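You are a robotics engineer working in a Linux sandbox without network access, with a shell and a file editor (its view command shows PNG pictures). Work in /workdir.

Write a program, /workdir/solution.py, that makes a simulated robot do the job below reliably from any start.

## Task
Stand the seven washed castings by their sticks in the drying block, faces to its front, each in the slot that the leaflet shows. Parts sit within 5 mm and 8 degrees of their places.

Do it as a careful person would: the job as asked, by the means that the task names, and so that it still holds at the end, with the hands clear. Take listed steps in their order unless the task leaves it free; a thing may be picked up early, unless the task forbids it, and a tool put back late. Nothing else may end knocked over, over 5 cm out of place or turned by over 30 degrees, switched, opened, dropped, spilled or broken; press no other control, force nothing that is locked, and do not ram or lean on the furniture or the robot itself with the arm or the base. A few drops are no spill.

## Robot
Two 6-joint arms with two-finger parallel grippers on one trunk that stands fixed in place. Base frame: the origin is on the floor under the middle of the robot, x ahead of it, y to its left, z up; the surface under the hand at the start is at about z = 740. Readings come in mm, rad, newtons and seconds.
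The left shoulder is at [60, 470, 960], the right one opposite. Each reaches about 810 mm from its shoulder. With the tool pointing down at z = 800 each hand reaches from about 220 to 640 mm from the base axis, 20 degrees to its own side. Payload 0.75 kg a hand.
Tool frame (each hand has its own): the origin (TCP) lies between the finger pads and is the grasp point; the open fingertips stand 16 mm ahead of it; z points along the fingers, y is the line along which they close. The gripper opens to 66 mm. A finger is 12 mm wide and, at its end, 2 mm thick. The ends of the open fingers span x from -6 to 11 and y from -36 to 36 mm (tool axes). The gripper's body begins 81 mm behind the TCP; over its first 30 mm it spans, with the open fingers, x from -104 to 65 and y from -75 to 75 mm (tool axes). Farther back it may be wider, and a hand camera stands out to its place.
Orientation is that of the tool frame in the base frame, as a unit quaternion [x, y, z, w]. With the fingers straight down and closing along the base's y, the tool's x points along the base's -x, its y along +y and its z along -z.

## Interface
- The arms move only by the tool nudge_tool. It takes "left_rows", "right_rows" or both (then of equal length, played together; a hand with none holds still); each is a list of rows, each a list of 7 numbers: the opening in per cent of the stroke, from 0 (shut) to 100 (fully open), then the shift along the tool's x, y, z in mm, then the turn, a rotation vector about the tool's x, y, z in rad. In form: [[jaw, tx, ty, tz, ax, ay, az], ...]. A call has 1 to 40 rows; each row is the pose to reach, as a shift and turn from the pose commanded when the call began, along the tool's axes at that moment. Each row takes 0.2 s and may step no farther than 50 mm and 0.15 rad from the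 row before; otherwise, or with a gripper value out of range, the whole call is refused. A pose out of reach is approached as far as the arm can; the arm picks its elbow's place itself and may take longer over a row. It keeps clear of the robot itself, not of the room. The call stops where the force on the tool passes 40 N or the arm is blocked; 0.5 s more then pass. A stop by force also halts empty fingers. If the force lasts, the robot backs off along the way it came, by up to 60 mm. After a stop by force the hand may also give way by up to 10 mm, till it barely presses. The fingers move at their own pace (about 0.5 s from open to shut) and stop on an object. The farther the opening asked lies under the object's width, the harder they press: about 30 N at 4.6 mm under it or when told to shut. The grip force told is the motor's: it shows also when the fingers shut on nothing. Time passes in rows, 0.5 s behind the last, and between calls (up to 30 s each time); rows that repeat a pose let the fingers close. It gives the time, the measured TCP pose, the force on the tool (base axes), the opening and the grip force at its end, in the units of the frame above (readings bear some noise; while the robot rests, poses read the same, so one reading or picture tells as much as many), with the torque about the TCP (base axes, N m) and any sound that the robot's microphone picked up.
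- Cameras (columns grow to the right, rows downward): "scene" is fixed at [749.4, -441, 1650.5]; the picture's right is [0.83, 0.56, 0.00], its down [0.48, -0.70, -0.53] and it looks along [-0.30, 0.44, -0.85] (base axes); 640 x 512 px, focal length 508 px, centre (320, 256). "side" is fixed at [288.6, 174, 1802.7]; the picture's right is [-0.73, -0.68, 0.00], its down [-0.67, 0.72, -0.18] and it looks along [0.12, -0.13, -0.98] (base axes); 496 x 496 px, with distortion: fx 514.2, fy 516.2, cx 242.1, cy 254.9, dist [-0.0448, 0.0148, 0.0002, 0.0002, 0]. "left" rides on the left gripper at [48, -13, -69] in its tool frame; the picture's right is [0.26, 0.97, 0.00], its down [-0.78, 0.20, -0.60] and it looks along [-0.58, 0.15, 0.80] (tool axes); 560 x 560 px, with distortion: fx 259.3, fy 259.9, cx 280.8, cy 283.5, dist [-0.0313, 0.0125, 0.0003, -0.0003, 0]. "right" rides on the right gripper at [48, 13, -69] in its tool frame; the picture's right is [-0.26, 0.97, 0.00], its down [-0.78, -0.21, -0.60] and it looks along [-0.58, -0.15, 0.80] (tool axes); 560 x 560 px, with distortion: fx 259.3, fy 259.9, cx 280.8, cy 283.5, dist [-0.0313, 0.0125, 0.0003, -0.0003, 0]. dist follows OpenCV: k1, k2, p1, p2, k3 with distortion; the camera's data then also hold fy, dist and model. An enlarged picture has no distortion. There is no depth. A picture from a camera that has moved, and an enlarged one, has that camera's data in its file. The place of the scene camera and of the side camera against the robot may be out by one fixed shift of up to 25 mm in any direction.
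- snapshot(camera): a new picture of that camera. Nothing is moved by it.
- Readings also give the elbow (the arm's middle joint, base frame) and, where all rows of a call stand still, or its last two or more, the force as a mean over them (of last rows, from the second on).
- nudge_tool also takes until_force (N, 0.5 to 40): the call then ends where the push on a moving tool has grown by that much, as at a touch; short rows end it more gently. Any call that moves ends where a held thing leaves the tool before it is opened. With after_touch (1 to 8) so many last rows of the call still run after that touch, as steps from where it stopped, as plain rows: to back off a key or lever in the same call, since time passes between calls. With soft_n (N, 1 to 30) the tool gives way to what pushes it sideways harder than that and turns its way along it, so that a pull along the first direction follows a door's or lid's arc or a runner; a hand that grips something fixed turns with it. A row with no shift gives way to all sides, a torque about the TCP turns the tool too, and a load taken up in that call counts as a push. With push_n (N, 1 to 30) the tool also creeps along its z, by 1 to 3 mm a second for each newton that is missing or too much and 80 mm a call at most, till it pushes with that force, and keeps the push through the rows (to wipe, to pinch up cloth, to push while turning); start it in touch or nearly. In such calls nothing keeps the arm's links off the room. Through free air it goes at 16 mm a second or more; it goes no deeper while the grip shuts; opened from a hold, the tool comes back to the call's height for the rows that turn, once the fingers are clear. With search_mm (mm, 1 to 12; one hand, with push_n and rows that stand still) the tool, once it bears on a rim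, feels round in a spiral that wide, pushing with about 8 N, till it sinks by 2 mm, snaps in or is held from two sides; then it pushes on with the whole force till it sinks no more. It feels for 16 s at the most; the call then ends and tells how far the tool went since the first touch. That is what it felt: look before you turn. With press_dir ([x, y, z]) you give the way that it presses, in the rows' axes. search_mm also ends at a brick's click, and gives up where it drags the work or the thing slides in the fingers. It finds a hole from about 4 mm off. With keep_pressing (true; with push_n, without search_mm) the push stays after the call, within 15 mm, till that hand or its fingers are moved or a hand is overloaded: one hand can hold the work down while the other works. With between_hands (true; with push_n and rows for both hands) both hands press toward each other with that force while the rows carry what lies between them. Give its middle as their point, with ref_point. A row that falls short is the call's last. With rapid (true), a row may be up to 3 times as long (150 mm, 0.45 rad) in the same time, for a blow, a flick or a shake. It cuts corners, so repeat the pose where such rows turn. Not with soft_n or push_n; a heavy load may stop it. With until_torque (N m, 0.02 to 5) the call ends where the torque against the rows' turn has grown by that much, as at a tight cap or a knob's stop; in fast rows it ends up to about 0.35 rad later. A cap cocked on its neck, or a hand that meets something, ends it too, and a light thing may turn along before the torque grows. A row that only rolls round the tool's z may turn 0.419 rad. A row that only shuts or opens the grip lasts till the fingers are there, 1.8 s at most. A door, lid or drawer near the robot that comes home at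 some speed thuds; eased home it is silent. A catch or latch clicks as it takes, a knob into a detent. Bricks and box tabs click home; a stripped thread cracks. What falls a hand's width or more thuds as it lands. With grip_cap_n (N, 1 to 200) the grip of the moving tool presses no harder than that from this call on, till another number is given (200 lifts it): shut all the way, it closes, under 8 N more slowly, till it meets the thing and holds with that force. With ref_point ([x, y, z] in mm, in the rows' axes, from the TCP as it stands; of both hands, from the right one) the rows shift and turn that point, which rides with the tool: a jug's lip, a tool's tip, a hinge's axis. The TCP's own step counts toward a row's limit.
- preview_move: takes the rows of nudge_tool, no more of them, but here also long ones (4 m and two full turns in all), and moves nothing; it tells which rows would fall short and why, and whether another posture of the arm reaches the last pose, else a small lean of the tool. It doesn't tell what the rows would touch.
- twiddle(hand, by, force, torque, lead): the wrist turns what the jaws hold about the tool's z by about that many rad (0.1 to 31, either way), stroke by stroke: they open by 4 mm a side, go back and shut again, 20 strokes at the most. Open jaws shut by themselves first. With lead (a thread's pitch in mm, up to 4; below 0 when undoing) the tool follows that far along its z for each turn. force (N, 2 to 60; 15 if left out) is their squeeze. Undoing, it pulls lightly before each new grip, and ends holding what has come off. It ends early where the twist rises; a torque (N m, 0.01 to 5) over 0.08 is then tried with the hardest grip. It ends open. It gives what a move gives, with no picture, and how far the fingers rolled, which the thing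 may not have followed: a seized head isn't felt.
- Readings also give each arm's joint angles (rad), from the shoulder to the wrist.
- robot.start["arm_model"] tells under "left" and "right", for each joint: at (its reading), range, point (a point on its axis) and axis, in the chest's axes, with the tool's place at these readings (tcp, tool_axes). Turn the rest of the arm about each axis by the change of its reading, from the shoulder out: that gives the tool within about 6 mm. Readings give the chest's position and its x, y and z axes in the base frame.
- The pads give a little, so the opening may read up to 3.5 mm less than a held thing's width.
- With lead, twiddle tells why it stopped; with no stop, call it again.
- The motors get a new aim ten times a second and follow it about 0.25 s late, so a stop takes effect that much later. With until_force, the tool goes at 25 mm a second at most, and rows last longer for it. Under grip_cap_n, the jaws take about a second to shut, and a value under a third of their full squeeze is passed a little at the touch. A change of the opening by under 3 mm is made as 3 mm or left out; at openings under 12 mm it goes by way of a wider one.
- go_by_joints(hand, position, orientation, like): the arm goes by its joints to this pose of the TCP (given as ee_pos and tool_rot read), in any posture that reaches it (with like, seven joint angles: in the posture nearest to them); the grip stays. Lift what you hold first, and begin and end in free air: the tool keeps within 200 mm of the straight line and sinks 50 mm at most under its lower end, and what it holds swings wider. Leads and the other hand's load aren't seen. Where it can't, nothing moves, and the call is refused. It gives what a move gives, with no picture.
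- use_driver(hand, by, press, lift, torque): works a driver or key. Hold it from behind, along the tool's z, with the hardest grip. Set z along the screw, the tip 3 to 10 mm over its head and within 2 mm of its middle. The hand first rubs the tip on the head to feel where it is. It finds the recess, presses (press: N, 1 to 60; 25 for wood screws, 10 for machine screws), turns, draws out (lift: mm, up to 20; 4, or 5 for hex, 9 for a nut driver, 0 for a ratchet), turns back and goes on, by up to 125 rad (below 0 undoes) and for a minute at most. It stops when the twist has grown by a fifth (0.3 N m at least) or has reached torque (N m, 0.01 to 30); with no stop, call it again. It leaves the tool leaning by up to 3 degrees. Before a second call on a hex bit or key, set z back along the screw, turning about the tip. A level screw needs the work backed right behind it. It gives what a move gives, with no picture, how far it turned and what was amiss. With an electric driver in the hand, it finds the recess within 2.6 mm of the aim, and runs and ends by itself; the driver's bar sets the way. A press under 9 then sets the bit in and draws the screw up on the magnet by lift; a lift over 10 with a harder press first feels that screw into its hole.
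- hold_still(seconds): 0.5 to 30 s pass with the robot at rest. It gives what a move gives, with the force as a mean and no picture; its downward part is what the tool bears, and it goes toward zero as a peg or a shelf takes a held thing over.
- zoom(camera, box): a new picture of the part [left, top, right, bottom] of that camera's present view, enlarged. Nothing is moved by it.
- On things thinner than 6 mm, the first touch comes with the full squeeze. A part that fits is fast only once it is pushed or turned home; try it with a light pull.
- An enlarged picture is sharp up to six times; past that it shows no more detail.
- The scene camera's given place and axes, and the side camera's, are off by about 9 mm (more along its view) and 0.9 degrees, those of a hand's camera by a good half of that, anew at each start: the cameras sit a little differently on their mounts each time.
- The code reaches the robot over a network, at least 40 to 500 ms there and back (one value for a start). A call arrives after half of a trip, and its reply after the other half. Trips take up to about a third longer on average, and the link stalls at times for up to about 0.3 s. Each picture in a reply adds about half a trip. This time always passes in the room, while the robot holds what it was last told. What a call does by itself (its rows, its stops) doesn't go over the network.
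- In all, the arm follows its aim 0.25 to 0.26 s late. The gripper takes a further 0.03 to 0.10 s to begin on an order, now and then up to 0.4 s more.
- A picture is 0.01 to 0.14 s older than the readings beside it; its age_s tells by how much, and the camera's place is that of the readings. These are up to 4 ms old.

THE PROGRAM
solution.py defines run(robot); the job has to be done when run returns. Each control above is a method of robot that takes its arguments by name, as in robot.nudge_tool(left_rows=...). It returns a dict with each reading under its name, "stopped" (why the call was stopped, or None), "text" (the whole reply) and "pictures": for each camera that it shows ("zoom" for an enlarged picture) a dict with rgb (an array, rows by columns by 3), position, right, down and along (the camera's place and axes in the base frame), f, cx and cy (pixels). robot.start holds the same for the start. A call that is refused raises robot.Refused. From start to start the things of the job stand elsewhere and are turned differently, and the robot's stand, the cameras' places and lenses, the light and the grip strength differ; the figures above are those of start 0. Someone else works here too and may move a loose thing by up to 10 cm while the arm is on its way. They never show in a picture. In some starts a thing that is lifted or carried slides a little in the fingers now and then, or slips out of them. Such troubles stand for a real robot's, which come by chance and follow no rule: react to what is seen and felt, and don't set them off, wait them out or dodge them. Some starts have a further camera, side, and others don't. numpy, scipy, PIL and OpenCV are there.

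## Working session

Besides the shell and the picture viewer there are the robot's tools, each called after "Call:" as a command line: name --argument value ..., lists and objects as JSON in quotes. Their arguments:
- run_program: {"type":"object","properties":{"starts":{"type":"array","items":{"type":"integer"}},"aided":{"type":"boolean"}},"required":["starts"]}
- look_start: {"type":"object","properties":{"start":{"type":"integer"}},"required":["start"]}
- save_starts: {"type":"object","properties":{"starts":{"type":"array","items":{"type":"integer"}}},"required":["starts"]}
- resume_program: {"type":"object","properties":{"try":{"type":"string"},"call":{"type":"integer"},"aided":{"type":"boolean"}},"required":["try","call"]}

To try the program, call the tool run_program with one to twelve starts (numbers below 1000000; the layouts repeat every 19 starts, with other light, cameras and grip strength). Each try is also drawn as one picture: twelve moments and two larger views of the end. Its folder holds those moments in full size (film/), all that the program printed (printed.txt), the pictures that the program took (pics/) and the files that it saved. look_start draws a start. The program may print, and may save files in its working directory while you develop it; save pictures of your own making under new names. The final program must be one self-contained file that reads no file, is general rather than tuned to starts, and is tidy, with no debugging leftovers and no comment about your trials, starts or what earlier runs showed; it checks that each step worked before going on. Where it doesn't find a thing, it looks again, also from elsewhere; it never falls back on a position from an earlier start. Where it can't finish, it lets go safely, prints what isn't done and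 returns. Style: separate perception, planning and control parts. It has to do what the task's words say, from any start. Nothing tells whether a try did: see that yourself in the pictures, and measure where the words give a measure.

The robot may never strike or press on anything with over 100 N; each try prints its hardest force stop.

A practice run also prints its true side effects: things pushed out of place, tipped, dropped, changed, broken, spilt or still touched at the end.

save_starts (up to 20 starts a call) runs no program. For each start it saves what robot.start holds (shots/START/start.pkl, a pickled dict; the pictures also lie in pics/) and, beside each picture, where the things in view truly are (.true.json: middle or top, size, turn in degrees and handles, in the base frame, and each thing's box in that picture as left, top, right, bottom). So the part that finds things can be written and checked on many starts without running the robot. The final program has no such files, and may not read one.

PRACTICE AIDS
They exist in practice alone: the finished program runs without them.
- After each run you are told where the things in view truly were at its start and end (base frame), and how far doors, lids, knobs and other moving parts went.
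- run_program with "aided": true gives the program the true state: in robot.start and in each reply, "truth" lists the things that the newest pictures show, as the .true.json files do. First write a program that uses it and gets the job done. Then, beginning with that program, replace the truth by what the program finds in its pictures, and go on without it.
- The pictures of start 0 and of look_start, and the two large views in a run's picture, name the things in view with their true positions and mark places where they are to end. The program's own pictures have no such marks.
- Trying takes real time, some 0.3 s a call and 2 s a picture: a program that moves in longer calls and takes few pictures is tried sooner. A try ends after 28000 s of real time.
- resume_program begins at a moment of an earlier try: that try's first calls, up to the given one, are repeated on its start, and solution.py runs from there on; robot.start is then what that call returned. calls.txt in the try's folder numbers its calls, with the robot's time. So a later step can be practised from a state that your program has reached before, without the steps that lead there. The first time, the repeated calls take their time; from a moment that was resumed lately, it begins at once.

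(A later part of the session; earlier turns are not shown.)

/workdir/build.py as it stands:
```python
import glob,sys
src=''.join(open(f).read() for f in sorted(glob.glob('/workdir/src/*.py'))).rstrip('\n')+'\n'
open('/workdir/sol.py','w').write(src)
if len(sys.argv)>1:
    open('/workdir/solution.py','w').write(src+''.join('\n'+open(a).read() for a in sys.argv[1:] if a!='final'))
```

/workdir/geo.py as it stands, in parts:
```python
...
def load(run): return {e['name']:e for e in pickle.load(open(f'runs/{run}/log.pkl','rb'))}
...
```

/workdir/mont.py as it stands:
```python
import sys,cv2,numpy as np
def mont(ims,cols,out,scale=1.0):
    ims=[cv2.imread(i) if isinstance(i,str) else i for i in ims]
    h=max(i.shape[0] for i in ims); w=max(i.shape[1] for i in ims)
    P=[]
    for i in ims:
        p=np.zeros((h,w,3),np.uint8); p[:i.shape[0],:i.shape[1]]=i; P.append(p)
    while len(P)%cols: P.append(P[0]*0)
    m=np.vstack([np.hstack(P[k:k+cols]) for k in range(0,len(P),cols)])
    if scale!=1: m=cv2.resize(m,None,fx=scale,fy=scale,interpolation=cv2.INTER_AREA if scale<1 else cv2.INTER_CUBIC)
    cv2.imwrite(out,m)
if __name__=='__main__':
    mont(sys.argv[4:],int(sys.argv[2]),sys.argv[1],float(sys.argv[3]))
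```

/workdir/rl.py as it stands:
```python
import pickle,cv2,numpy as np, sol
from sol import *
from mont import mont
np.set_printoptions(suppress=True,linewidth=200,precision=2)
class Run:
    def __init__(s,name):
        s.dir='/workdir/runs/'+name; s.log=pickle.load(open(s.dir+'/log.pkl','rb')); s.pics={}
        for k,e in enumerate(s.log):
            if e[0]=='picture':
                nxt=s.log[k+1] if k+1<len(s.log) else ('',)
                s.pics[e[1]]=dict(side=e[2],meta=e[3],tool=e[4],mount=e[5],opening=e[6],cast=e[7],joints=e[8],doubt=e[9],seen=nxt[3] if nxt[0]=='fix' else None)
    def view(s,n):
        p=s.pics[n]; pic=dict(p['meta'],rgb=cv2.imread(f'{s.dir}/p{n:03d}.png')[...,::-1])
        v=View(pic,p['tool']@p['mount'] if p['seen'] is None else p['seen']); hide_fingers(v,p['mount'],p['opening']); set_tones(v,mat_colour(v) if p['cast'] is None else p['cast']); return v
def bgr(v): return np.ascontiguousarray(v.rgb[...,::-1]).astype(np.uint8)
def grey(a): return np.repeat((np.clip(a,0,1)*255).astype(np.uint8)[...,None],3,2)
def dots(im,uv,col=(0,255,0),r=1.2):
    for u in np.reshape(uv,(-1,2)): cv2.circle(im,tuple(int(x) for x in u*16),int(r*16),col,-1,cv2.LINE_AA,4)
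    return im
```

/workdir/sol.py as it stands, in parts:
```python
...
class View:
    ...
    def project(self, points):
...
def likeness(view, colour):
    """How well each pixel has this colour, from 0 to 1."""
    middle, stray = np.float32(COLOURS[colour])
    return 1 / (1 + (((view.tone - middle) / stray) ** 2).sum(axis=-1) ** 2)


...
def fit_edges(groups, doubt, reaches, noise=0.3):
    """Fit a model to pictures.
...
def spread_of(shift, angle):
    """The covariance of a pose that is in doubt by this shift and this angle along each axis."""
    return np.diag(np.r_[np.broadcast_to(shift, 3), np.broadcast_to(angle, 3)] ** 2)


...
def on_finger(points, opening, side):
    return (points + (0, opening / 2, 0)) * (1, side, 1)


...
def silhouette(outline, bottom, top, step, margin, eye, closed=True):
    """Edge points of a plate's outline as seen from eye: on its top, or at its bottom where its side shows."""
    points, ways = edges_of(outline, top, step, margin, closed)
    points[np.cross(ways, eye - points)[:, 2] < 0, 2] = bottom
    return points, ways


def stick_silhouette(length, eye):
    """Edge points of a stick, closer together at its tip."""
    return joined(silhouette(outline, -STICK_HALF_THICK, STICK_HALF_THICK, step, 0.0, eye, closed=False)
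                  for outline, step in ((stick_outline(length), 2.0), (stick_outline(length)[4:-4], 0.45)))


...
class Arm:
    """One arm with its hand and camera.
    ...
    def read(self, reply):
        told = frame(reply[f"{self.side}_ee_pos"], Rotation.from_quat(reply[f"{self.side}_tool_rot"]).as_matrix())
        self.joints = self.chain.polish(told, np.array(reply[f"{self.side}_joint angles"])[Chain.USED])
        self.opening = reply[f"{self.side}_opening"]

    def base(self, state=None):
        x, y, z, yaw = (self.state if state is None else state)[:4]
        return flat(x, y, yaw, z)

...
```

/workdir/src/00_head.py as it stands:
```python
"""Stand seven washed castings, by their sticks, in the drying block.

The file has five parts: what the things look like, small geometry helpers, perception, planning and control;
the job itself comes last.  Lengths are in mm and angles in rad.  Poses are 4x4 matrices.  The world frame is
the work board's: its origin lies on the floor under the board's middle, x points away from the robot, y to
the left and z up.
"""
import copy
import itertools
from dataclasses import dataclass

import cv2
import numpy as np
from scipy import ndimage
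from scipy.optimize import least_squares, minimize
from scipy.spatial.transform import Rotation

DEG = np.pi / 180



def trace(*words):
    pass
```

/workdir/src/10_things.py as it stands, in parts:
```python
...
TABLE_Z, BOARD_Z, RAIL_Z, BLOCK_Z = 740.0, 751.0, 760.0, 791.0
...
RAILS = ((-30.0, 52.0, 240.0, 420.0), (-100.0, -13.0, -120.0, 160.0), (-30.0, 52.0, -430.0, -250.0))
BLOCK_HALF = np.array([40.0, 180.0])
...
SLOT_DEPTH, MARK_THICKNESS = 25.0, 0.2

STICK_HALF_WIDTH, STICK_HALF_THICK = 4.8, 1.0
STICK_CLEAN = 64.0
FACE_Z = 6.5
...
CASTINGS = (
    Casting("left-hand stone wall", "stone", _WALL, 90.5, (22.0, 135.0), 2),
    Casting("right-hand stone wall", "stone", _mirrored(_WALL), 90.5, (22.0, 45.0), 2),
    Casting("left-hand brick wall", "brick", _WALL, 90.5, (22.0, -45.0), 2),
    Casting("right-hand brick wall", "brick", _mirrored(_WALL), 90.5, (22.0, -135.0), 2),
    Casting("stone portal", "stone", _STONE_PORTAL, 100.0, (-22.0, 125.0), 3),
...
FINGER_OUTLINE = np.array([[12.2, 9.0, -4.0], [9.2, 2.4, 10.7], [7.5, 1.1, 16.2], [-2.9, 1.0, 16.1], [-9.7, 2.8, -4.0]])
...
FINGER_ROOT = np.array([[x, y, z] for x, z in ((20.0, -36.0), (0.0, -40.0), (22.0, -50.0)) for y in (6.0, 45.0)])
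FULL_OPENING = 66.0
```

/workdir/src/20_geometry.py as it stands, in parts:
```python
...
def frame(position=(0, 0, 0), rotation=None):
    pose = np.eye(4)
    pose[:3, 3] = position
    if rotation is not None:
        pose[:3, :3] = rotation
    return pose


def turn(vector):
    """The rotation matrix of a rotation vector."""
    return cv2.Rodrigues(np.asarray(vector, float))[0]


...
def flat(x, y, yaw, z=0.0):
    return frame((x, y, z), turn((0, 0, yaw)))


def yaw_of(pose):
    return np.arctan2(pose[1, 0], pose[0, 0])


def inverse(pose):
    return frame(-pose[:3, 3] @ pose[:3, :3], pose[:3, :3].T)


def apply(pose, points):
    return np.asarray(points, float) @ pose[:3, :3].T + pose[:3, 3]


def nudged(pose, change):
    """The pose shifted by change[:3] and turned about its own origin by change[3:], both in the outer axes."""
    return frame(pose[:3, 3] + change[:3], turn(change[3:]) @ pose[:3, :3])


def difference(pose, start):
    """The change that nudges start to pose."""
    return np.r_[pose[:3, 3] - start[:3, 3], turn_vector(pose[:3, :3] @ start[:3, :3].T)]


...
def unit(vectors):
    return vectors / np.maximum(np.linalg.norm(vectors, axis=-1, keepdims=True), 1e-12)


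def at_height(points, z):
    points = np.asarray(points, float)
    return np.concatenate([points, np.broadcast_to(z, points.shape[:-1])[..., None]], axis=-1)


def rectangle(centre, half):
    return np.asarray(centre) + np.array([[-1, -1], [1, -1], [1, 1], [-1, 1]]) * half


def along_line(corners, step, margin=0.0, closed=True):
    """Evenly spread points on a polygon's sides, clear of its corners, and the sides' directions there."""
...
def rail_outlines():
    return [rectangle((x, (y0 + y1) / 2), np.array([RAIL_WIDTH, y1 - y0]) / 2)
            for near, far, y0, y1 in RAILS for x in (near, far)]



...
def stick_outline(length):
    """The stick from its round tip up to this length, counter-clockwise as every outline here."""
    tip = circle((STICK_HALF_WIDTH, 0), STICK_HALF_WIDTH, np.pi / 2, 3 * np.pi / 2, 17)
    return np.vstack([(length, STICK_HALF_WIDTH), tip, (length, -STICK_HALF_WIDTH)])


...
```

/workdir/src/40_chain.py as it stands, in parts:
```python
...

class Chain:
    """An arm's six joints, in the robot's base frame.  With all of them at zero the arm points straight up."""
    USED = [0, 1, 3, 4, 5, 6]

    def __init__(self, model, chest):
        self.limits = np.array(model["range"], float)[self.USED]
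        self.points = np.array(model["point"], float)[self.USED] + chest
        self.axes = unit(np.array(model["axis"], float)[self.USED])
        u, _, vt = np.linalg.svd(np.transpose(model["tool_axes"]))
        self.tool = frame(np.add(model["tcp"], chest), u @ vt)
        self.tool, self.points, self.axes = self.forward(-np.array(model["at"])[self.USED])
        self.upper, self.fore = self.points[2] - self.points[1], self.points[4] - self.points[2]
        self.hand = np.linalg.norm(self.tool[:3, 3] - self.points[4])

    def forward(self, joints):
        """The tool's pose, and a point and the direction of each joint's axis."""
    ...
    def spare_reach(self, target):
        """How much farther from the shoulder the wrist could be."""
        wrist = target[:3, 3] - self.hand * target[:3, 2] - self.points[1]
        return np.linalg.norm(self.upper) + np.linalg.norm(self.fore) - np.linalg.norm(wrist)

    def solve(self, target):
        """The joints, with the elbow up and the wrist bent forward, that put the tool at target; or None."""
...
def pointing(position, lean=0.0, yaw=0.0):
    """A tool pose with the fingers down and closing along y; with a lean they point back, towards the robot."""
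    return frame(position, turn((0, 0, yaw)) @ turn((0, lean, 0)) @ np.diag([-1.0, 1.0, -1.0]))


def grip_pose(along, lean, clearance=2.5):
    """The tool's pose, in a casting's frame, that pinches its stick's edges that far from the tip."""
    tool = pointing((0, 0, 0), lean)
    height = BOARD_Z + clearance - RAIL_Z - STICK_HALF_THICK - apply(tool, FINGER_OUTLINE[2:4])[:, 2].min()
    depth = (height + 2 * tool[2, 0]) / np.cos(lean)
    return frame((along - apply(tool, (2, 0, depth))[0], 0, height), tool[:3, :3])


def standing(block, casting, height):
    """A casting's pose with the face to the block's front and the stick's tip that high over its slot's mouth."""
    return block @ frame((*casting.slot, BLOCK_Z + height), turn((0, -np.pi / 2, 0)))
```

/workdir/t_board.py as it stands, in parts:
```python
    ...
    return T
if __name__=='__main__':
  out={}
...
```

View /workdir/v/m.png

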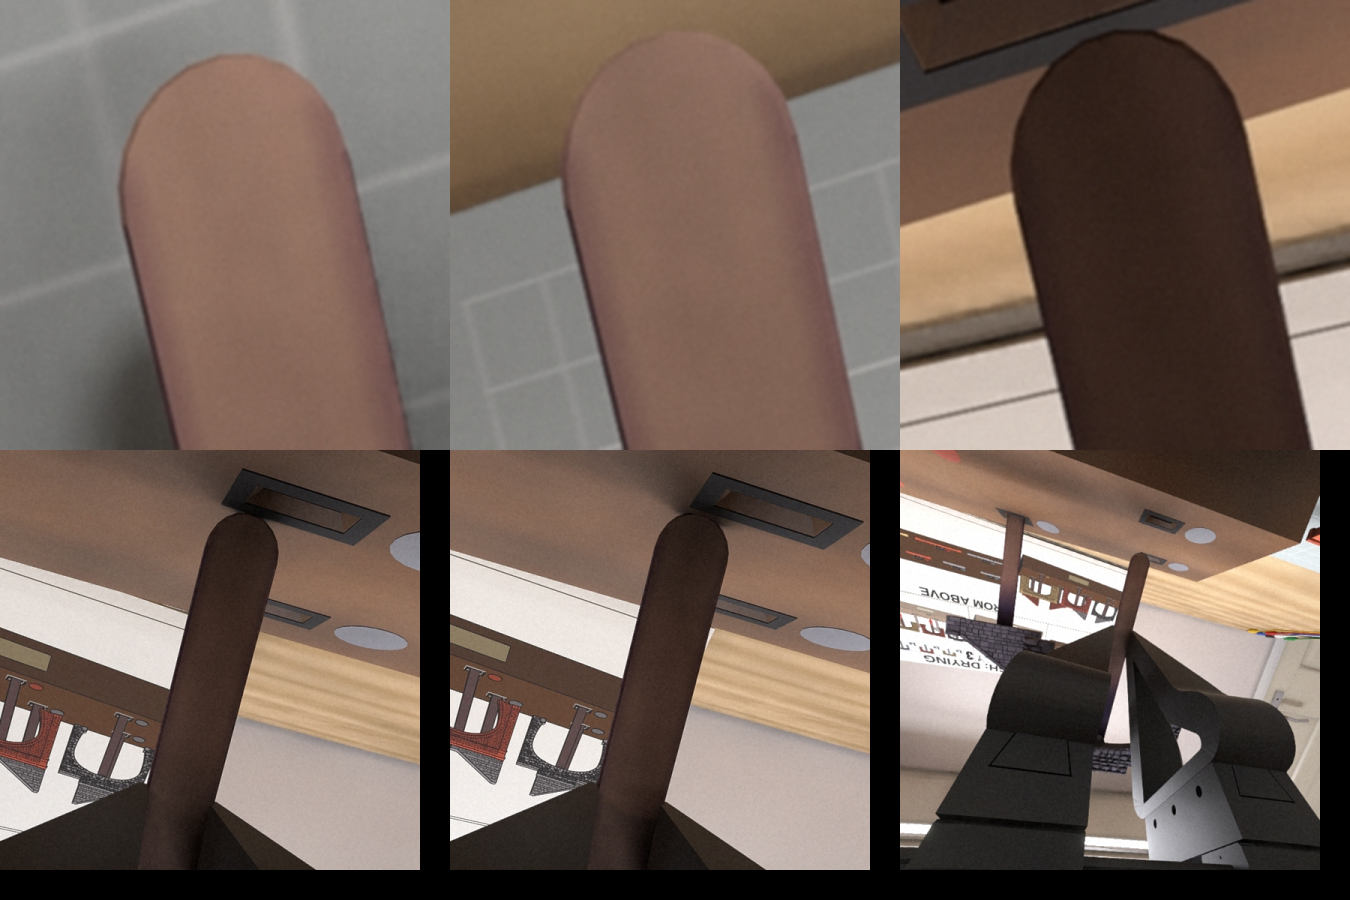

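```bash
cd /workdir && python - <<'E'
import re
p='src/10_things.py'; s=open(p).read()
s=s.replace("STICK_HALF_WIDTH, STICK_HALF_THICK = 4.8, 1.0\nSTICK_CLEAN = 64.0","STICK_HALF_WIDTH, STICK_HALF_THICK = 5.0, 1.0\nSTICK_CLEAN, STICK_LENGTH = 64.0, 112.0")
s=s.replace("FULL_OPENING = 66.0\n","""FULL_OPENING = 66.0
PAD = np.array([2.0, 0.0, 9.0])

# The hand as convex pieces, each with the room that it needs.  A piece is a list of cross-sections
# (z, least x, greatest x, least y, greatest y) in the tool frame; a finger's y counts from its pad outwards.
FINGER_PIECES = ((0.5, ((16.2, -3, 7.5, 0, 3), (-4, -10, 12.2, 0, 10))),
                 (3.0, ((-4, -10, 12.2, 0, 10), (-45, -25, 20, 0, 32), (-81, -25, 22, 0, 45))))
HAND_PIECES = ((8.0, ((-81, -30, 35, -75, 75), (-111, -30, 35, -75, 75))),
               (7.0, ((-58, 36, 65, -32, 32), (-111, 30, 65, -32, 32))),
               (9.0, ((-80, -66, -60, -22, 22), (-96, -104, -25, -22, 22), (-117, -112, -25, -22, 22), (-145, -70, -25, -22, 22))),
               (10.0, ((-111, -38, 38, -38, 38), (-235, -38, 38, -38, 38))))
# The plate that the robot stands on: its front and its top, in the base frame.
STAND_X, STAND_Z = 190.0, 833.0
""")
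open(p,'w').write(s)
E
cat > src/38_held.py <<'E'


# ---- the casting in the hand and in its slot -----------------------------------------------------------

def gripped_at(held):
    """How far from its tip the pads hold a stick; held is the casting's pose in the tool frame."""
    return apply(inverse(held), PAD)[0]


def moved_about(pose, along, change):
    """A casting's pose after a change, in its own axes, about a point that far along its stick."""
    return pose @ frame((along, 0, 0)) @ nudged(np.eye(4), change) @ frame((-along, 0, 0))


def fit_held(view, held, doubt, reaches):
    """Refine a casting's pose in the tool frame from a view, in that frame, of its stick.  None if it isn't there."""
    along = gripped_at(held)
    points, ways = stick_silhouette(along - 4, apply(inverse(held), view.pose[:3, 3]))
    shafts = points[:, 0] > 2 * STICK_HALF_WIDTH

    def model(chosen):
        def edges(change):
            pose = moved_about(held, along, change)
            return apply(pose, points[chosen]), ways[chosen] @ pose[:3, :3].T, view.pose
        return edges

    groups = [(view, view.rgb, 8, model(chosen)) for chosen in (shafts, ~shafts)]
    change, _, shares = fit_edges(groups, doubt, reaches, noise=0.06)
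    trace("held", (change * [1, 1, 1, 57.3, 57.3, 57.3]).round(2), np.round(shares, 2))
    return moved_about(held, along, change) if shares[0] > 0.55 and shares[1] > 0.4 else None


def search_held(view, held):
    """The rough pose of a stick that has slid along itself or swung about the pads, or None."""
    along = gripped_at(held)
    gain = cv2.resize((2 * likeness(view, "held stick") - 1), None, fx=0.5, fy=0.5, interpolation=cv2.INTER_AREA)

    def overlap(tried):
        pose = moved_about(held, along, np.r_[0, 0, 0, 0, tried[1], 0]) @ frame((tried[0], 0, 0))
        outline = stick_outline(min(STICK_CLEAN, along - tried[0]))
        corners = np.vstack([at_height(outline, z) for z in (-STICK_HALF_THICK, STICK_HALF_THICK)])
        hull = cv2.convexHull(np.int32(8 * view.project(apply(pose, corners))))
        inside = cv2.fillConvexPoly(np.zeros(gain.shape, np.uint8), hull, 1, shift=4)
        return cv2.sumElems(cv2.bitwise_and(gain, gain, mask=inside))[0], inside.sum(), pose

    best = np.zeros(2)
    for slides, swings in ((np.arange(-30, 31, 3.0), np.arange(-60, 131, 3.0)), (np.arange(-3, 3.1, 0.5), np.arange(-4, 4.1, 0.5))):
        best = max((best + (slide, swing * DEG) for slide in slides for swing in swings if best[0] + slide < along - 12),
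                   key=lambda tried: overlap(tried)[0])
    total, area, pose = overlap(best)
    trace("search held", best[0], best[1] / DEG, total, area)
    return pose if total > 0.3 * area and area > 60 else None


def fit_shaft(view, pose, low, high):
    """Refine a casting's pose from its stick's sides, between these distances from the tip.  None if they aren't there."""
    points, ways = stick_silhouette(high, apply(inverse(pose), view.pose[:3, 3]))
    points, ways = points[points[:, 0] > low], ways[points[:, 0] > low]

    def edges(change):
        moved = moved_about(pose, high, change)
        return apply(moved, points), ways @ moved[:3, :3].T, view.pose

    doubt = spread_of((0.01, 1.0, 1.0), np.array([0.5, 2.5, 2.0]) * DEG)
    change, _, shares = fit_edges([(view, view.rgb, 8, edges)], doubt, (2.0, 1.0, 0.5, 0.3), noise=0.06)
    trace("shaft", (change * [1, 1, 1, 57.3, 57.3, 57.3]).round(2), np.round(shares, 2))
    return moved_about(pose, high, change) if shares[0] > 0.5 else None


def fit_standing(view, casting, pose):
    """Refine the pose of a casting that stands in its slot from its outline.  Gives None if it isn't there."""
    eye = apply(inverse(pose), view.pose[:3, 3])
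    shaft = stick_silhouette(casting.stick_top - 2, eye)
    shapes = (silhouette(casting.outline, STICK_HALF_THICK, FACE_Z, 2.5, 0.8, eye),
              tuple(column[shaft[0][:, 0] > SLOT_DEPTH + 4] for column in shaft))

    def model(points, ways):
        def edges(change):
            moved = moved_about(pose, SLOT_DEPTH, change)
            return apply(moved, points), ways @ moved[:3, :3].T, view.pose
        return edges

    doubt = spread_of((5.0, 2.0, 1.5), np.array([2.0, 1.5, 2.0]) * DEG)
    change, _, shares = fit_edges([(view, view.rgb, 15, model(*edges)) for edges in shapes], doubt, (6.0, 3.0, 1.5, 1.0), noise=0.4)
    trace("standing", (change * [1, 1, 1, 57.3, 57.3, 57.3]).round(2), np.round(shares, 2))
    return moved_about(pose, SLOT_DEPTH, change) if min(shares) > 0.5 else None
E
python - <<'E'
p='/workdir/src/10_things.py'; s=open(p).read()
s=s.replace('''    "wash":''','''    "held stick": ((-0.6, 0.27, 0.13), (1.1, 0.11, 0.10)),
    "wash":''')
open(p,'w').write(s)
p='/workdir/src/40_chain.py'; s=open(p).read()
i=s.index('def grip_pose')
s=s[:i].rstrip('\n')+'\n'
open(p,'w').write(s)
p='/workdir/src/00_head.py'; s=open(p).read()
s=s.replace("from scipy.optimize import least_squares, minimize\n","from scipy.optimize import least_squares, linprog, minimize\nfrom scipy.spatial import ConvexHull\n").replace("import copy\n","import copy\nimport functools\n")
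open(p,'w').write(s)
E
cat > src/45_room.py <<'E'


def standing(block, casting, height=-SLOT_DEPTH, before=0.0):
    """A casting's pose with the face to the block's front and the stick's tip that high over, and before, its slot."""
    return block @ frame((casting.slot[0] - before, casting.slot[1], BLOCK_Z + height), turn((0, -np.pi / 2, 0)))


def grip_pose(pose, along, lean):
    """The tool's pose that pinches a lying stick's edges that far from its tip, with the fingertips off the board."""
    tool = pose @ pointing((along, 0, 0), lean) @ frame(-PAD)
    tips = np.vstack([on_finger(FINGER_OUTLINE, GRIP_OPENING, side) for side in (1, -1)])
    too_low = max(0.0, BOARD_Z + TIP_CLEARANCE - apply(tool, tips)[:, 2].min())
    return tool @ frame((0, 0, too_low / tool[2, 2]))


def backed(tool, height):
    """The tool's pose on its way up from a stick: it draws back towards the stick's tip as it rises."""
    back = unit(np.cross((0, 0, 1), tool[:3, 1]))
    return nudged(tool, np.r_[0.55 * max(0.0, height - 18) * back + (0, 0, height), 0, 0, 0])


def line_between(*poses):
    """Poses, close together, on the straight lines through these."""
    line = []
    for start, end in zip(poses, poses[1:]):
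        change = difference(end, start)
        count = int(max(np.linalg.norm(change[:3]) / 20, np.linalg.norm(change[3:]) / 0.12)) + 1
        line += [nudged(start, change * (k + 1) / count) for k in range(count)]
    return line


class Piece:
    """A convex part of the hand or its load, and the room that it needs."""

    def __init__(self, corners, room):
        hull = ConvexHull(corners)
        self.corners, self.room = hull.points[hull.vertices], room
        self.planes = np.unique(hull.equations.round(4), axis=0)

    def gap(self, points):
        return (points @ self.planes[:, :3].T + self.planes[:, 3]).max(axis=1).min(initial=np.inf) - self.room


@functools.lru_cache(None)
def hand_pieces(opening):
    def corners(sections):
        return np.array([(x, y, z) for z, *spans in sections for x in spans[:2] for y in spans[2:]], float)
    return ([Piece(on_finger(corners(sections), opening, side), room) for room, sections in FINGER_PIECES for side in (1, -1)]
            + [Piece(corners(sections), room) for room, sections in HAND_PIECES])


@functools.lru_cache(None)
def casting_points(casting):
    """Points on a casting's outline, at its back and its face, and then on its stick."""
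    outline = along_line(casting.outline, 5.0)[0]
    return (np.vstack([at_height(outline, z) for z in (STICK_HALF_THICK, FACE_Z)]),
            at_height(along_line(rectangle((STICK_LENGTH / 2, 0), np.array([STICK_LENGTH / 2, STICK_HALF_WIDTH])), 4.0)[0], 0.0))


def load_piece(casting, held):
    return Piece(apply(held, np.vstack(casting_points(casting))), 0.0)


@functools.lru_cache(None)
def fixed_points():
    """Points on the rails, and on the block in its own frame."""
    rails = np.vstack([at_height(along_line(outline, 4.0)[0], RAIL_Z) for outline in rail_outlines()])
    rings = [(0, 0), (0, 13), (0, 26), (13, 0), (26, 0), (39, 0)]
    return rails, np.vstack([at_height(along_line(rectangle((0, 0), BLOCK_HALF - inset), 7.0)[0], BLOCK_Z - depth)
                             for inset, depth in rings])


@dataclass
class Scene:
    """Where the block and the castings are, as far as known, and which of the castings stand in their slots."""
    block: np.ndarray
    poses: dict
    done: frozenset = frozenset()

    def with_pose(self, casting, pose):
        return Scene(self.block, {**self.poses, casting: pose}, self.done - {casting})

    def with_standing(self, casting):
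        return Scene(self.block, {**self.poses, casting: standing(self.block, casting)}, self.done | {casting})

    def without(self, casting):
        return Scene(self.block, {c: pose for c, pose in self.poses.items() if c != casting}, self.done - {casting})

    def due(self):
        """The castings of the leaflet's present step that don't stand yet."""
        left = [casting for casting in CASTINGS if casting not in self.done]
        return [casting for casting in left if casting.step == left[0].step]

    @functools.cached_property
    def obstacles(self):
        rails, block = fixed_points()
        return np.vstack([rails, apply(self.block, block),
                          *(apply(pose, np.vstack(casting_points(casting))) for casting, pose in self.poses.items())])


def spare_room(arm, tool, pieces, obstacles):
    """How much more room than they need the pieces have, with the tool at this pose."""
    near = apply(inverse(tool), obstacles[np.abs(obstacles[:, 1] - tool[1, 3]) < 170])
    corners = apply(tool, np.vstack([piece.corners for piece in pieces]))
    rooms = np.concatenate([np.full(len(piece.corners), piece.room) for piece in pieces])
    in_base = apply(inverse(arm.base()), corners)
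    over_stand = np.maximum(in_base[:, 0] - STAND_X, in_base[:, 2] - STAND_Z)
    return min((np.minimum(corners[:, 2] - BOARD_Z, over_stand) - rooms).min(), *(piece.gap(near) for piece in pieces))


def passable(arm, tools, pieces, obstacles):
    """Whether the arm reaches all these poses with room for its hand."""
    return (all(arm.spare_reach(tool) > SPARE_REACH for tool in tools)
            and all(spare_room(arm, tool, pieces, obstacles) > 0 for tool in tools)
            and all(arm.solve(tool) is not None for tool in tools))


def route(arm, goal, pieces, obstacles):
    """A way to the goal, straight or over the things in between; None if there is none."""
    start = arm.pose()
    wanted = min(15.0, *(spare_room(arm, tool, pieces, obstacles) - 3 for tool in (start, goal)))
    for height, back in itertools.product((0, 40, 90, 150), (0, 50)):
        detour = np.r_[-back, 0, height, 0, 0, 0]
        line = line_between(start, nudged(start, detour), nudged(goal, detour), goal)
        if all(spare_room(arm, tool, pieces, obstacles) > wanted and arm.solve(tool) is not None for tool in line):
            return line
    return None
E
cat > src/50_plan.py <<'E'


# ---- choosing the next move --------------------------------------------------------------------------

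@dataclass
class Grip:
    """An arm's way to take a casting by its stick."""
    arm: "Arm"
    casting: Casting
    along: float
    lean: float

    def tool(self, pose):
        return grip_pose(pose, self.along, self.lean)

    def held(self, pose):
        return inverse(self.tool(pose)) @ pose


def grips(arms, casting, pose, alongs, leans):
    """These grips, the best first: deep between the pads, near the usual place and lean, and well within reach."""
    def cost(grip):
        shallow = apply(grip.held(pose), (grip.along, 0, 0))[2] - PAD[2]
        stretch = max(0.0, 40 - grip.arm.spare_reach(grip.tool(pose)))
        return abs(grip.along - alongs[0]) / 5 + abs(grip.lean - leans[0]) / (4 * DEG) + shallow + stretch / 15
    return sorted((Grip(arm, casting, along, lean) for arm in arms for along in alongs for lean in leans), key=cost)


def can_take(scene, grip, pose):
    """Whether the hand can come down to this grip of a casting that lies at pose, and go up again."""
    tool = grip.tool(pose)
    obstacles = np.vstack([scene.without(grip.casting).obstacles, apply(pose, casting_points(grip.casting)[0])])
    return (apply(grip.held(pose), (grip.along, 0, 0))[2] < SHALLOWEST_GRIP
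            and passable(grip.arm, [backed(tool, height) for height in (0, 18, 45, 75, HOVER)], hand_pieces(GRIP_OPENING), obstacles))


def can_stand(scene, arm, casting, held):
    """Whether the arm can stand a casting that it holds like this in its slot."""
    stages = ((-SLOT_DEPTH, 0), (10, 0), FIRST_LOOK)
    tools = [standing(scene.block, casting, *stage) @ inverse(held) for stage in stages]
    return (STANDING_GRIP[0] < gripped_at(held) < STANDING_GRIP[1] and held[2, 0] > -np.sin(38 * DEG)
            and passable(arm, tools, hand_pieces(GRIP_OPENING), scene.without(casting).obstacles))


def direct_grip(scene, arms, casting, pose):
    """The best grip with which one arm takes a casting from this pose to its slot, or None."""
    arms = [arm for arm in arms if arm.spare_reach(pointing(standing(scene.block, casting, 30)[:3, 3], -75 * DEG)) > -15
            and arm.spare_reach(grip_pose(pose, 45, 10 * DEG)) > 0]
    return next((grip for grip in grips(arms, casting, pose, (50, 45, 55, 60), np.array([25, 21, 17, 13, 29]) * DEG)
                 if can_stand(scene, grip.arm, casting, grip.held(pose)) and can_take(scene, grip, pose)), None)


def free_rests(scene, casting):
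    """The poses at which a casting can lie on the rails, each with its distance from the other things."""
    others = scene.without(casting).obstacles[len(fixed_points()[0]):]
    body = Piece(np.vstack(casting_points(casting)), 0.0)
    for near, far, right, left in RAILS:
        for y in np.arange(right + 15, left - 14, 10.0):
            pose = flat(far - REST_REACH, y, 0.0, RAIL_Z + STICK_HALF_THICK)
            gap = body.gap(apply(inverse(pose), others) * (1, 1, 0.2))
            if gap > 8:
                yield pose, gap


def useful_rests(scene, arms, casting):
    """The free rests from which a casting can go straight to its slot, the best first."""
    rated = []
    for pose, gap in free_rests(scene, casting):
        grip = direct_grip(scene, arms, casting, pose)
        if grip is not None:
            rated.append((abs(grip.lean - 25 * DEG) / (4 * DEG) - min(gap, 25) / 8 + abs(pose[1, 3]) / 100
                          - min(grip.arm.spare_reach(grip.tool(pose)), 30) / 15, pose))
    return [pose for _, pose in sorted(rated, key=lambda pair: pair[0])]


def carrying_grip(scene, arms, casting, rests):
    """The best grip with which one arm takes a casting to one of these rests, or None."""
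    pose = scene.poses[casting]
    for grip in grips(arms, casting, pose, (50, 58, 42, 34, 26), np.array([10, 20, 0, -10, -20, -30]) * DEG):
        if can_take(scene, grip, pose) and any(can_take(scene, grip, rest) for rest in rests):
            return grip
    return None


def next_grip(scene, arms):
    """The grip to make next, and the rests to choose from if the casting can't go straight to its slot."""
    due = [casting for casting in scene.due() if casting in scene.poses]
    direct = {casting: direct_grip(scene, arms, casting, scene.poses[casting]) for casting in due}

    def hindrance(casting):
        after = scene.with_standing(casting)
        return sum(direct_grip(after, arms, other, scene.poses[other]) is None for other in due if other != casting and direct[other])

    ready = [casting for casting in due if direct[casting]]
    if ready:
        return direct[min(ready, key=hindrance)], []
    for casting in due:
        rests = useful_rests(scene, arms, casting)
        grip = carrying_grip(scene, arms, casting, rests) if rests else None
        if grip is not None:
            return grip, rests
    return None, []
E
python - <<'E'
p='/workdir/src/40_chain.py'; s=open(p).read()
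s=s.replace('''class Chain:''','''GRIP_OPENING = 24.0
TIP_CLEARANCE = 2.5
SHALLOWEST_GRIP = 13.5
STANDING_GRIP = (41.0, 63.0)
SPARE_REACH = 8.0
HOVER = 110.0
FIRST_LOOK = (32.0, 35.0)
REST_REACH = 98.0


class Chain:''')
open(p,'w').write(s)
E
python build.py && cat > t_plan.py <<'E'
from rl import *
import time,sys
st=pickle.load(open('shots/0/start.pkl','rb'))
class Rb: start=st
TIPS=[(-113,-85),(-57,-405),(-113,125),(-113,20),(-57,395),(-57,265),(-57,-277)]
def sim(bx,by,yaw=0):
    arms=[Arm(Rb,s) for s in ('left','right')]
    B=inverse(flat(bx,by,yaw))
    for a in arms: a.state[:4]=[*B[:3,3],yaw_of(B)]
    sc=Scene(flat(68,0,0),{c:flat(*t,0,761) for c,t in zip(CASTINGS,TIPS)})
    out=[];t=time.time()
    while sc.due() and len(out)<14:
        g,rests=next_grip(sc,arms)
        if g is None: out.append('STUCK'); break
        k=CASTINGS.index(g.casting); o=f'{k}{g.arm.side[0]}{g.lean/DEG:.0f}/{g.along}'
        if rests:
            r=next(r for r in rests if can_take(sc,g,r)); sc=sc.with_pose(g.casting,r); o+=f'>{r[1,3]:.0f}'
        else: sc=sc.with_standing(g.casting)
        out.append(o)
    print(bx,by,f'{time.time()-t:.1f}s',' '.join(out))
if __name__=='__main__':
  for bx in (370,420,478):
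    for by in (-110,-70,-30,10,50): sim(bx,by)
E
python t_plan.py
```

```text
370 -110 11.4s 2r25/50 0r13/45 1r25/50 3r13/45 4l25/50 6r25/50 STUCK
370 -70 4.4s 0r25/50 1r25/50 3r13/45 2r0/50>-35 2r25/50 4l25/50 5l25/50 6r25/50
370 -30 3.4s 2l29/60 3r25/50 1r25/50 0r0/42>105 0l25/50 4l25/50 5l25/50 6r25/50
370 10 3.9s 2l25/50 3r17/50 1r25/50 0l0/42>105 0l25/50 4l25/50 5l25/50 6r25/50
370 50 10.6s 2l25/50 0l13/45 3l10/42>-105 3r25/50 1r0/42>25 1l25/50 4l25/50 5l25/50 6r25/50
420 -110 6.9s 0r25/50 1r25/50 3r13/45 2r13/45 4l25/50 6r25/50 STUCK
420 -70 7.3s 3r25/50 1r25/50 2r-10/50>-405 2r25/50 0r0/50>115 0l25/50 4l25/50 5l25/50 6r25/50
420 -30 2.6s 3r21/50 1r25/50 STUCK
420 10 9.6s 2l25/50 0l-20/50>85 0l25/50 3r0/50>-105 3r25/50 1r0/50>35 1l25/50 4l25/50 5l25/50 6r25/50
420 50 8.6s 2l25/50 0l0/50>85 0l25/50 3l-10/50>-105 3r25/50 1r-20/50>25 1l25/50 4l25/50 5l25/50 6r25/50
478 -110 12.1s 3r25/50 1r25/50 2r-10/50>-405 2r25/50 0r-10/42>145 0l13/50 4l25/50 6r25/50 STUCK
478 -70 8.6s 3r17/50 1r25/50 2r-20/42>-405 2r25/50 0r-10/42>105 0l13/50 4l25/50 6r25/50 STUCK
478 -30 2.7s 1r25/50 3r0/50>-395 3r25/50 STUCK
478 10 0.4s STUCK
478 50 4.4s 2l25/50 0l-10/42>85 0l25/50 3l-20/42>-105 3r17/50 STUCK
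```

```bash
cd /workdir && python - <<'E'
import json,glob
L=[]
for i in range(19):
    t=json.load(open(glob.glob(f'shots/{i}/pics/*scene.true.json')[0]))
    if i==0: print(str(t)[:600])
    th=t if isinstance(t,list) else t.get('things',t)
    b=[x for x in th if 'board' in x['name']][0]
    L.append((i,*[round(v) for v in (b.get('middle') or b.get('top'))[:2]],b.get('turn',b.get('turn_deg'))))
print(L)
E
```

```text
{'time_s': 0.0, 'things': [{'name': 'drying block', 'centre': [493.0, -5.0, 771.0], 'size': [360.0, 80.0, 40.0], 'yaw': -90.0, 'tilt': 0, 'foot_top_z': [751.0, 791.0], 'box': [277, 202, 412, 361]}, {'name': 'washed stone portal', 'centre': [429.0, 390.0, 764.0], 'size': [93.0, 121.0, 9.0], 'yaw': -90.0, 'tilt': 0, 'foot_top_z': [760.0, 769.0], 'box': [394, 132, 446, 167]}, {'name': 'washed brick portal', 'centre': [426.0, 260.0, 764.0], 'size': [103.0, 115.0, 8.0], 'yaw': -90.0, 'tilt': 0, 'foot_top_z': [760.0, 768.0], 'box': [365, 163, 421, 206]}, {'name': 'washed bridge face', 'centre': [426Traceback (most recent call last):
  File "<stdin>", line 8, in <module>
TypeError: 'NoneType' object is not subscriptable
```

```bash
cd /workdir && python - <<'E'
import json,glob
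L=[]
for i in range(19):
    th=json.load(open(glob.glob(f'shots/{i}/pics/*scene.true.json')[0]))['things']
    b=[x for x in th if 'board' in x['name']][0]
    L.append((i,*[round(v) for v in b['centre'][:2]],b['yaw']+90))
    if i==0: print([(x['name'],x['size']) for x in th])
print(L); json.dump(L,open('layouts.json','w'))
E
```

```text
[('drying block', [360.0, 80.0, 40.0]), ('washed stone portal', [93.0, 121.0, 9.0]), ('washed brick portal', [103.0, 115.0, 8.0]), ('washed bridge face', [126.0, 115.0, 8.0]), ('washed left-hand stone wall', [56.0, 129.0, 9.0]), ('washed right-hand stone wall', [56.0, 129.0, 9.0]), ('washed left-hand brick wall', [56.0, 129.0, 9.0]), ('washed right-hand brick wall', [56.0, 129.0, 9.0]), ('long work board', [900.0, 230.0, 20.0])]
[(0, 425, -5, 0.0), (1, 425, -55, 0.0), (2, 375, -55, 0.0), (3, 377, -2, -1.0), (4, 375, -5, 0.0), (5, 424, -57, 1.0), (6, 425, 45, 0.0), (7, 425, 45, 0.0), (8, 375, -5, 0.0), (9, 373, -6, 4.0), (10, 375, 45, 0.0), (11, 375, -5, 0.0), (12, 425, -5, 0.0), (13, 372, -53, 1.0), (14, 375, 45, 0.0), (15, 475, -4, 1.0), (16, 375, -5, 0.0), (17, 375, -5, 0.0), (18, 376, -106, 1.0)]
```

```bash
cd /workdir && cat > src/50_plan.py <<'E'


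# ---- choosing the next move --------------------------------------------------------------------------

@dataclass
class Move:
    """An arm takes a casting by its stick and puts it in its slot or, given a rest, down on the rails."""
    arm: "Arm"
    casting: Casting
    along: float
    lean: float
    cost: float
    rest: np.ndarray = None

    def tool(self, pose):
        return grip_pose(pose, self.along, self.lean)


def grips(arms, casting, pose, alongs, leans):
    """The grips within reach, the best first: near the first along and lean, deep between the pads, not at full stretch."""
    moves = []
    for along, lean in itertools.product(alongs, np.array(leans) * DEG):
        tool = grip_pose(pose, along, lean)
        depth = apply(inverse(tool) @ pose, (along, 0, 0))[2]
        cost = abs(along - alongs[0]) / 6 + ((lean - leans[0] * DEG) / (leans[1] - leans[0]) / DEG) ** 2 / 2 + (depth - PAD[2]) / 2
        for arm in arms:
            spare = arm.spare_reach(tool)
            if spare > SPARE_REACH and depth < SHALLOWEST_GRIP:
                moves.append(Move(arm, casting, along, lean, cost + max(0.0, 25 - spare) / 15))
    return sorted(moves, key=lambda move: move.cost)


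def can_come_down(scene, arm, casting, tool, pose):
    """Whether the hand can come down to this pose, at the stick of a casting that lies at pose, and go up again."""
    obstacles = np.vstack([scene.obstacles, apply(pose, casting_points(casting)[0])])
    return passable(arm, [backed(tool, height) for height in (0, 18, 45, 75, HOVER)], hand_pieces(GRIP_OPENING), obstacles)


def can_stand(scene, arm, casting, held):
    """Whether the arm can stand a casting that it holds like this in its slot."""
    tools = [standing(scene.block, casting, *stage) @ inverse(held) for stage in ((-SLOT_DEPTH, 0), (10, 0), FIRST_LOOK)]
    return (STANDING_GRIP[0] < gripped_at(held) < STANDING_GRIP[1] and -np.sin(38 * DEG) < held[2, 0] < 0
            and passable(arm, tools, hand_pieces(GRIP_OPENING), scene.obstacles))


def direct_move(scene, arms, casting, pose, alongs=(50, 45, 55, 60), leans=(25, 21, 17, 13, 29)):
    """The best move that takes a casting from this pose straight to its slot, or None."""
    return next((move for move in grips(arms, casting, pose, alongs, leans)
                 if can_stand(scene, move.arm, casting, inverse(move.tool(pose)) @ pose)
                 and can_come_down(scene, move.arm, casting, move.tool(pose), pose)), None)


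def free_rests(scene, casting, yaws=(0, 12, -12, 22, -22)):
    """The poses at which a casting can lie on the rails, each with a cost: small if straight and clear of other things."""
    others = at_height(scene.obstacles[len(fixed_points()[0]):, :2], RAIL_Z + FACE_Z / 2)
    body, rests = load_piece(casting, np.eye(4)), []
    for (near, far, right, left), yaw in itertools.product(RAILS, np.array(yaws) * DEG):
        for y in np.arange(right + 10, left - 9, 10.0):
            pose = flat(far, y, yaw, RAIL_Z + STICK_HALF_THICK) @ frame((-REST_REACH, 0, 0))
            if right + 8 < pose[1, 3] < left - 8:
                gap = min(25.0, body.gap(apply(inverse(pose), others[np.abs(others[:, 1] - y) < 110]) * (1, 1, 0)))
                if gap > 7:
                    rests.append((abs(yaw) / (15 * DEG) + (25 - gap) / 10, pose))
    return rests


def useful_rests(scene, arms, casting, rests):
    """Those rests from which a casting can go straight to its slot, the best first, with their costs raised by that move's."""
    level = flat(0, 0, 0, RAIL_Z + STICK_HALF_THICK)
    options = []
    for arm, (along, lean) in itertools.product(arms, ((50, 25), (50, 21), (50, 17), (45, 17), (45, 13))):
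        tool = inverse(level) @ grip_pose(level, along, lean * DEG)
        if can_stand(scene, arm, casting, inverse(tool)):
            spares = [arm.spare_reach(pose @ tool) for _, pose in rests]
            options += [(cost + (25 - lean) ** 2 / 32 + max(0.0, 30 - spare) / 15, arm, pose, pose @ tool)
                        for (cost, pose), spare in zip(rests, spares) if spare > SPARE_REACH + 5]
    for cost, arm, pose, tool in sorted(options, key=lambda option: option[0]):
        if can_come_down(scene, arm, casting, tool, pose):
            yield cost, pose


def carrying_move(scene, arms, casting, pose, rests):
    """The move that takes a casting from this pose to the first of these (cost, rest) that it can reach, or None."""
    moves = grips(arms, casting, pose, (50, 58, 42, 34, 26), (10, 25, 0, -10, -20, -30))
    checked = functools.lru_cache(None)(lambda k: can_come_down(scene, moves[k].arm, casting, moves[k].tool(pose), pose))
    for cost, rest in itertools.islice(rests, 40):
        for k, move in enumerate(moves):
            if checked(k) and can_come_down(scene, move.arm, casting, move.tool(rest), rest):
                return replace(move, cost=RELAY_COST + move.cost / 2 + cost, rest=rest)
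    return None


def best_move(scene, arms, casting):
    """The move that brings a casting to its slot, or that leaves it ready for that; None if there is none."""
    pose, others = scene.poses[casting], scene.without(casting)
    moves = [direct_move(others, arms, casting, pose)]
    if moves[0] is None or moves[0].cost > RELAY_COST + 1:
        moves.append(carrying_move(others, arms, casting, pose, useful_rests(others, arms, casting, free_rests(others, casting))))
    return min(filter(None, moves), key=lambda move: move.cost, default=None)


def room_making_move(scene, arms, due):
    """A move along the rails after which some casting can be brought to its slot, or None."""
    for casting in due:
        others = scene.without(casting)
        for rest in free_rests(others, casting, yaws=(0,))[::2]:
            move = carrying_move(others, arms, casting, scene.poses[casting], [rest])
            if move and any(best_move(scene.with_pose(casting, move.rest), arms, other) for other in due):
                return move
    return None


def next_move(scene, arms):
    """The first move of the cheapest order in which the castings of the leaflet's present step can be stood up."""
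    due = [casting for casting in scene.due() if casting in scene.poses]

    @functools.lru_cache(None)
    def cheapest(left):
        after = functools.reduce(Scene.with_standing, set(due) - left, scene)
        best = (100.0 * len(left), None)
        for move in sorted(filter(None, (best_move(after, arms, casting) for casting in due if casting in left)),
                           key=lambda move: move.cost):
            if move.cost < best[0] - 1 and move.cost + cheapest(left - {move.casting})[0] < best[0] - 1:
                best = (move.cost + cheapest(left - {move.casting})[0], move)
        return best

    return cheapest(frozenset(due))[1] or room_making_move(scene, arms, due)
E
python - <<'E'
p='/workdir/src/40_chain.py'; s=open(p).read()
s=s.replace("REST_REACH = 98.0\n","REST_REACH = 102.0\nRELAY_COST = 4.0\n")
s=s.replace('''        self.hand = np.linalg.norm(self.tool[:3, 3] - self.points[4])
''','''        self.hand = np.linalg.norm(self.tool[:3, 3] - self.points[4])
        self.reach = np.linalg.norm(self.upper) + np.linalg.norm(self.fore)
''')
s=s.replace('''        wrist = target[:3, 3] - self.hand * target[:3, 2] - self.points[1]
        return np.linalg.norm(self.upper) + np.linalg.norm(self.fore) - np.linalg.norm(wrist)
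''','''        return self.reach - np.linalg.norm(target[:3, 3] - self.hand * target[:3, 2] - self.points[1])
''')
open(p,'w').write(s)
p='/workdir/src/00_head.py'; s=open(p).read()
s=s.replace("import dataclass\n","import dataclass, replace\n")
open(p,'w').write(s)
E
python build.py && cat > t_plan.py <<'E'
from rl import *
import time,sys,json
st=pickle.load(open('shots/0/start.pkl','rb'))
class Rb: start=st
TIPS=[(-113,-85),(-57,-405),(-113,125),(-113,20),(-57,395),(-57,265),(-57,-277)]
def setup(bx,by,yaw=0):
    arms=[Arm(Rb,s) for s in ('left','right')]
    B=inverse(flat(bx,by,yaw))
    for a in arms: a.state[:4]=[*B[:3,3],yaw_of(B)]
    return arms,Scene(flat(68,0,0),{c:flat(*t,0,761) for c,t in zip(CASTINGS,TIPS)})
def sim(bx,by,yaw=0):
    arms,sc=setup(bx,by,yaw)
    out=[];t=time.time()
    while sc.due() and len(out)<14:
        g=next_move(sc,arms)
        if g is None: out.append('STUCK'); break
        k=CASTINGS.index(g.casting); o=f'{k}{g.arm.side[0]}{g.lean/DEG:.0f}/{g.along}'
        if g.rest is not None:
            r=g.rest; sc=sc.with_pose(g.casting,r); o+=f'>{r[1,3]:.0f}@{yaw_of(r)/DEG:.0f}'
        else: sc=sc.with_standing(g.casting)
        out.append(o)
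    print(bx,by,f'{time.time()-t:.1f}s',' '.join(out),flush=True)
if __name__=='__main__':
  for b in ((425,-5),(425,-55),(375,-55),(375,-5),(425,45),(375,45),(475,-4),(376,-106),(425,-105),(475,45),(475,-55)): sim(*b)
E
python t_plan.py
```

```text
425 -5 7.4s 1r25/50 2l29/60 3r0/50>-420@0 3r25/50 0l-30/42>120@0 0l25/50 4l25/50 5l25/50 6r25/50
425 -55 6.0s 3r25/50 1r25/50 2r-20/58>-420@0 2r25/50 0r-10/42>120@0 0l25/50 4l25/50 5l25/50 6r25/50
375 -55 5.9s 3r25/50 1r25/50 2r-10/50>-420@0 2r25/50 0r0/50>120@0 0l25/50 4l25/50 5l25/50 6r25/50
375 -5 6.1s 2l25/50 3r21/50 0r0/50>70@0 0l25/50 1r25/50 4l25/50 5l25/50 6r25/50
425 45 11.6s 2l25/50 0l0/50>120@0 0l25/50 3l-10/42>-110@0 3r25/50 1r-10/42>20@0 1l25/50 4l25/50 5l25/50 6r25/50
375 45 11.0s 2l25/50 0l0/50>120@0 0l25/50 3l0/50>-110@0 3r25/50 1r-20/50>50@0 1l25/50 4l25/50 5l25/50 6r25/50
475 -4 24.4s 3l-10/50>-10@0 0r-10/42>39@12 0l21/50 2l-30/42>-79@-12 2r25/50 3r0/50>-110@0 3r25/50 1r-10/50>22@22 1l25/50 4l25/50 5l25/50 6r25/50
376 -106 11.7s 0r25/50 3r25/50 1r25/50 2r10/50>-420@0 2r25/50 5l10/50>42@22 6r25/50 5r17/45 4l25/50
425 -105 11.4s 0r25/50 3r25/50 1r25/50 2r0/50>-420@0 2r25/50 4l25/50 5l-30/50>20@0 6r25/50 5r10/50>-420@0 5r25/50
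475 45 6.9s 2l25/50 0l-20/50>120@0 0l25/50 3l-30/50>-110@0 3r21/50 1r-30/50>29@12 1l25/50 4l25/50 5l25/50 6r25/50
475 -55 8.5s 1r25/50 3r0/50>-420@0 3r25/50 2r-30/42>-399@-12 2r25/50 0r-30/34>130@0 0l21/50 4l25/50 6r25/50 5l29/50
```

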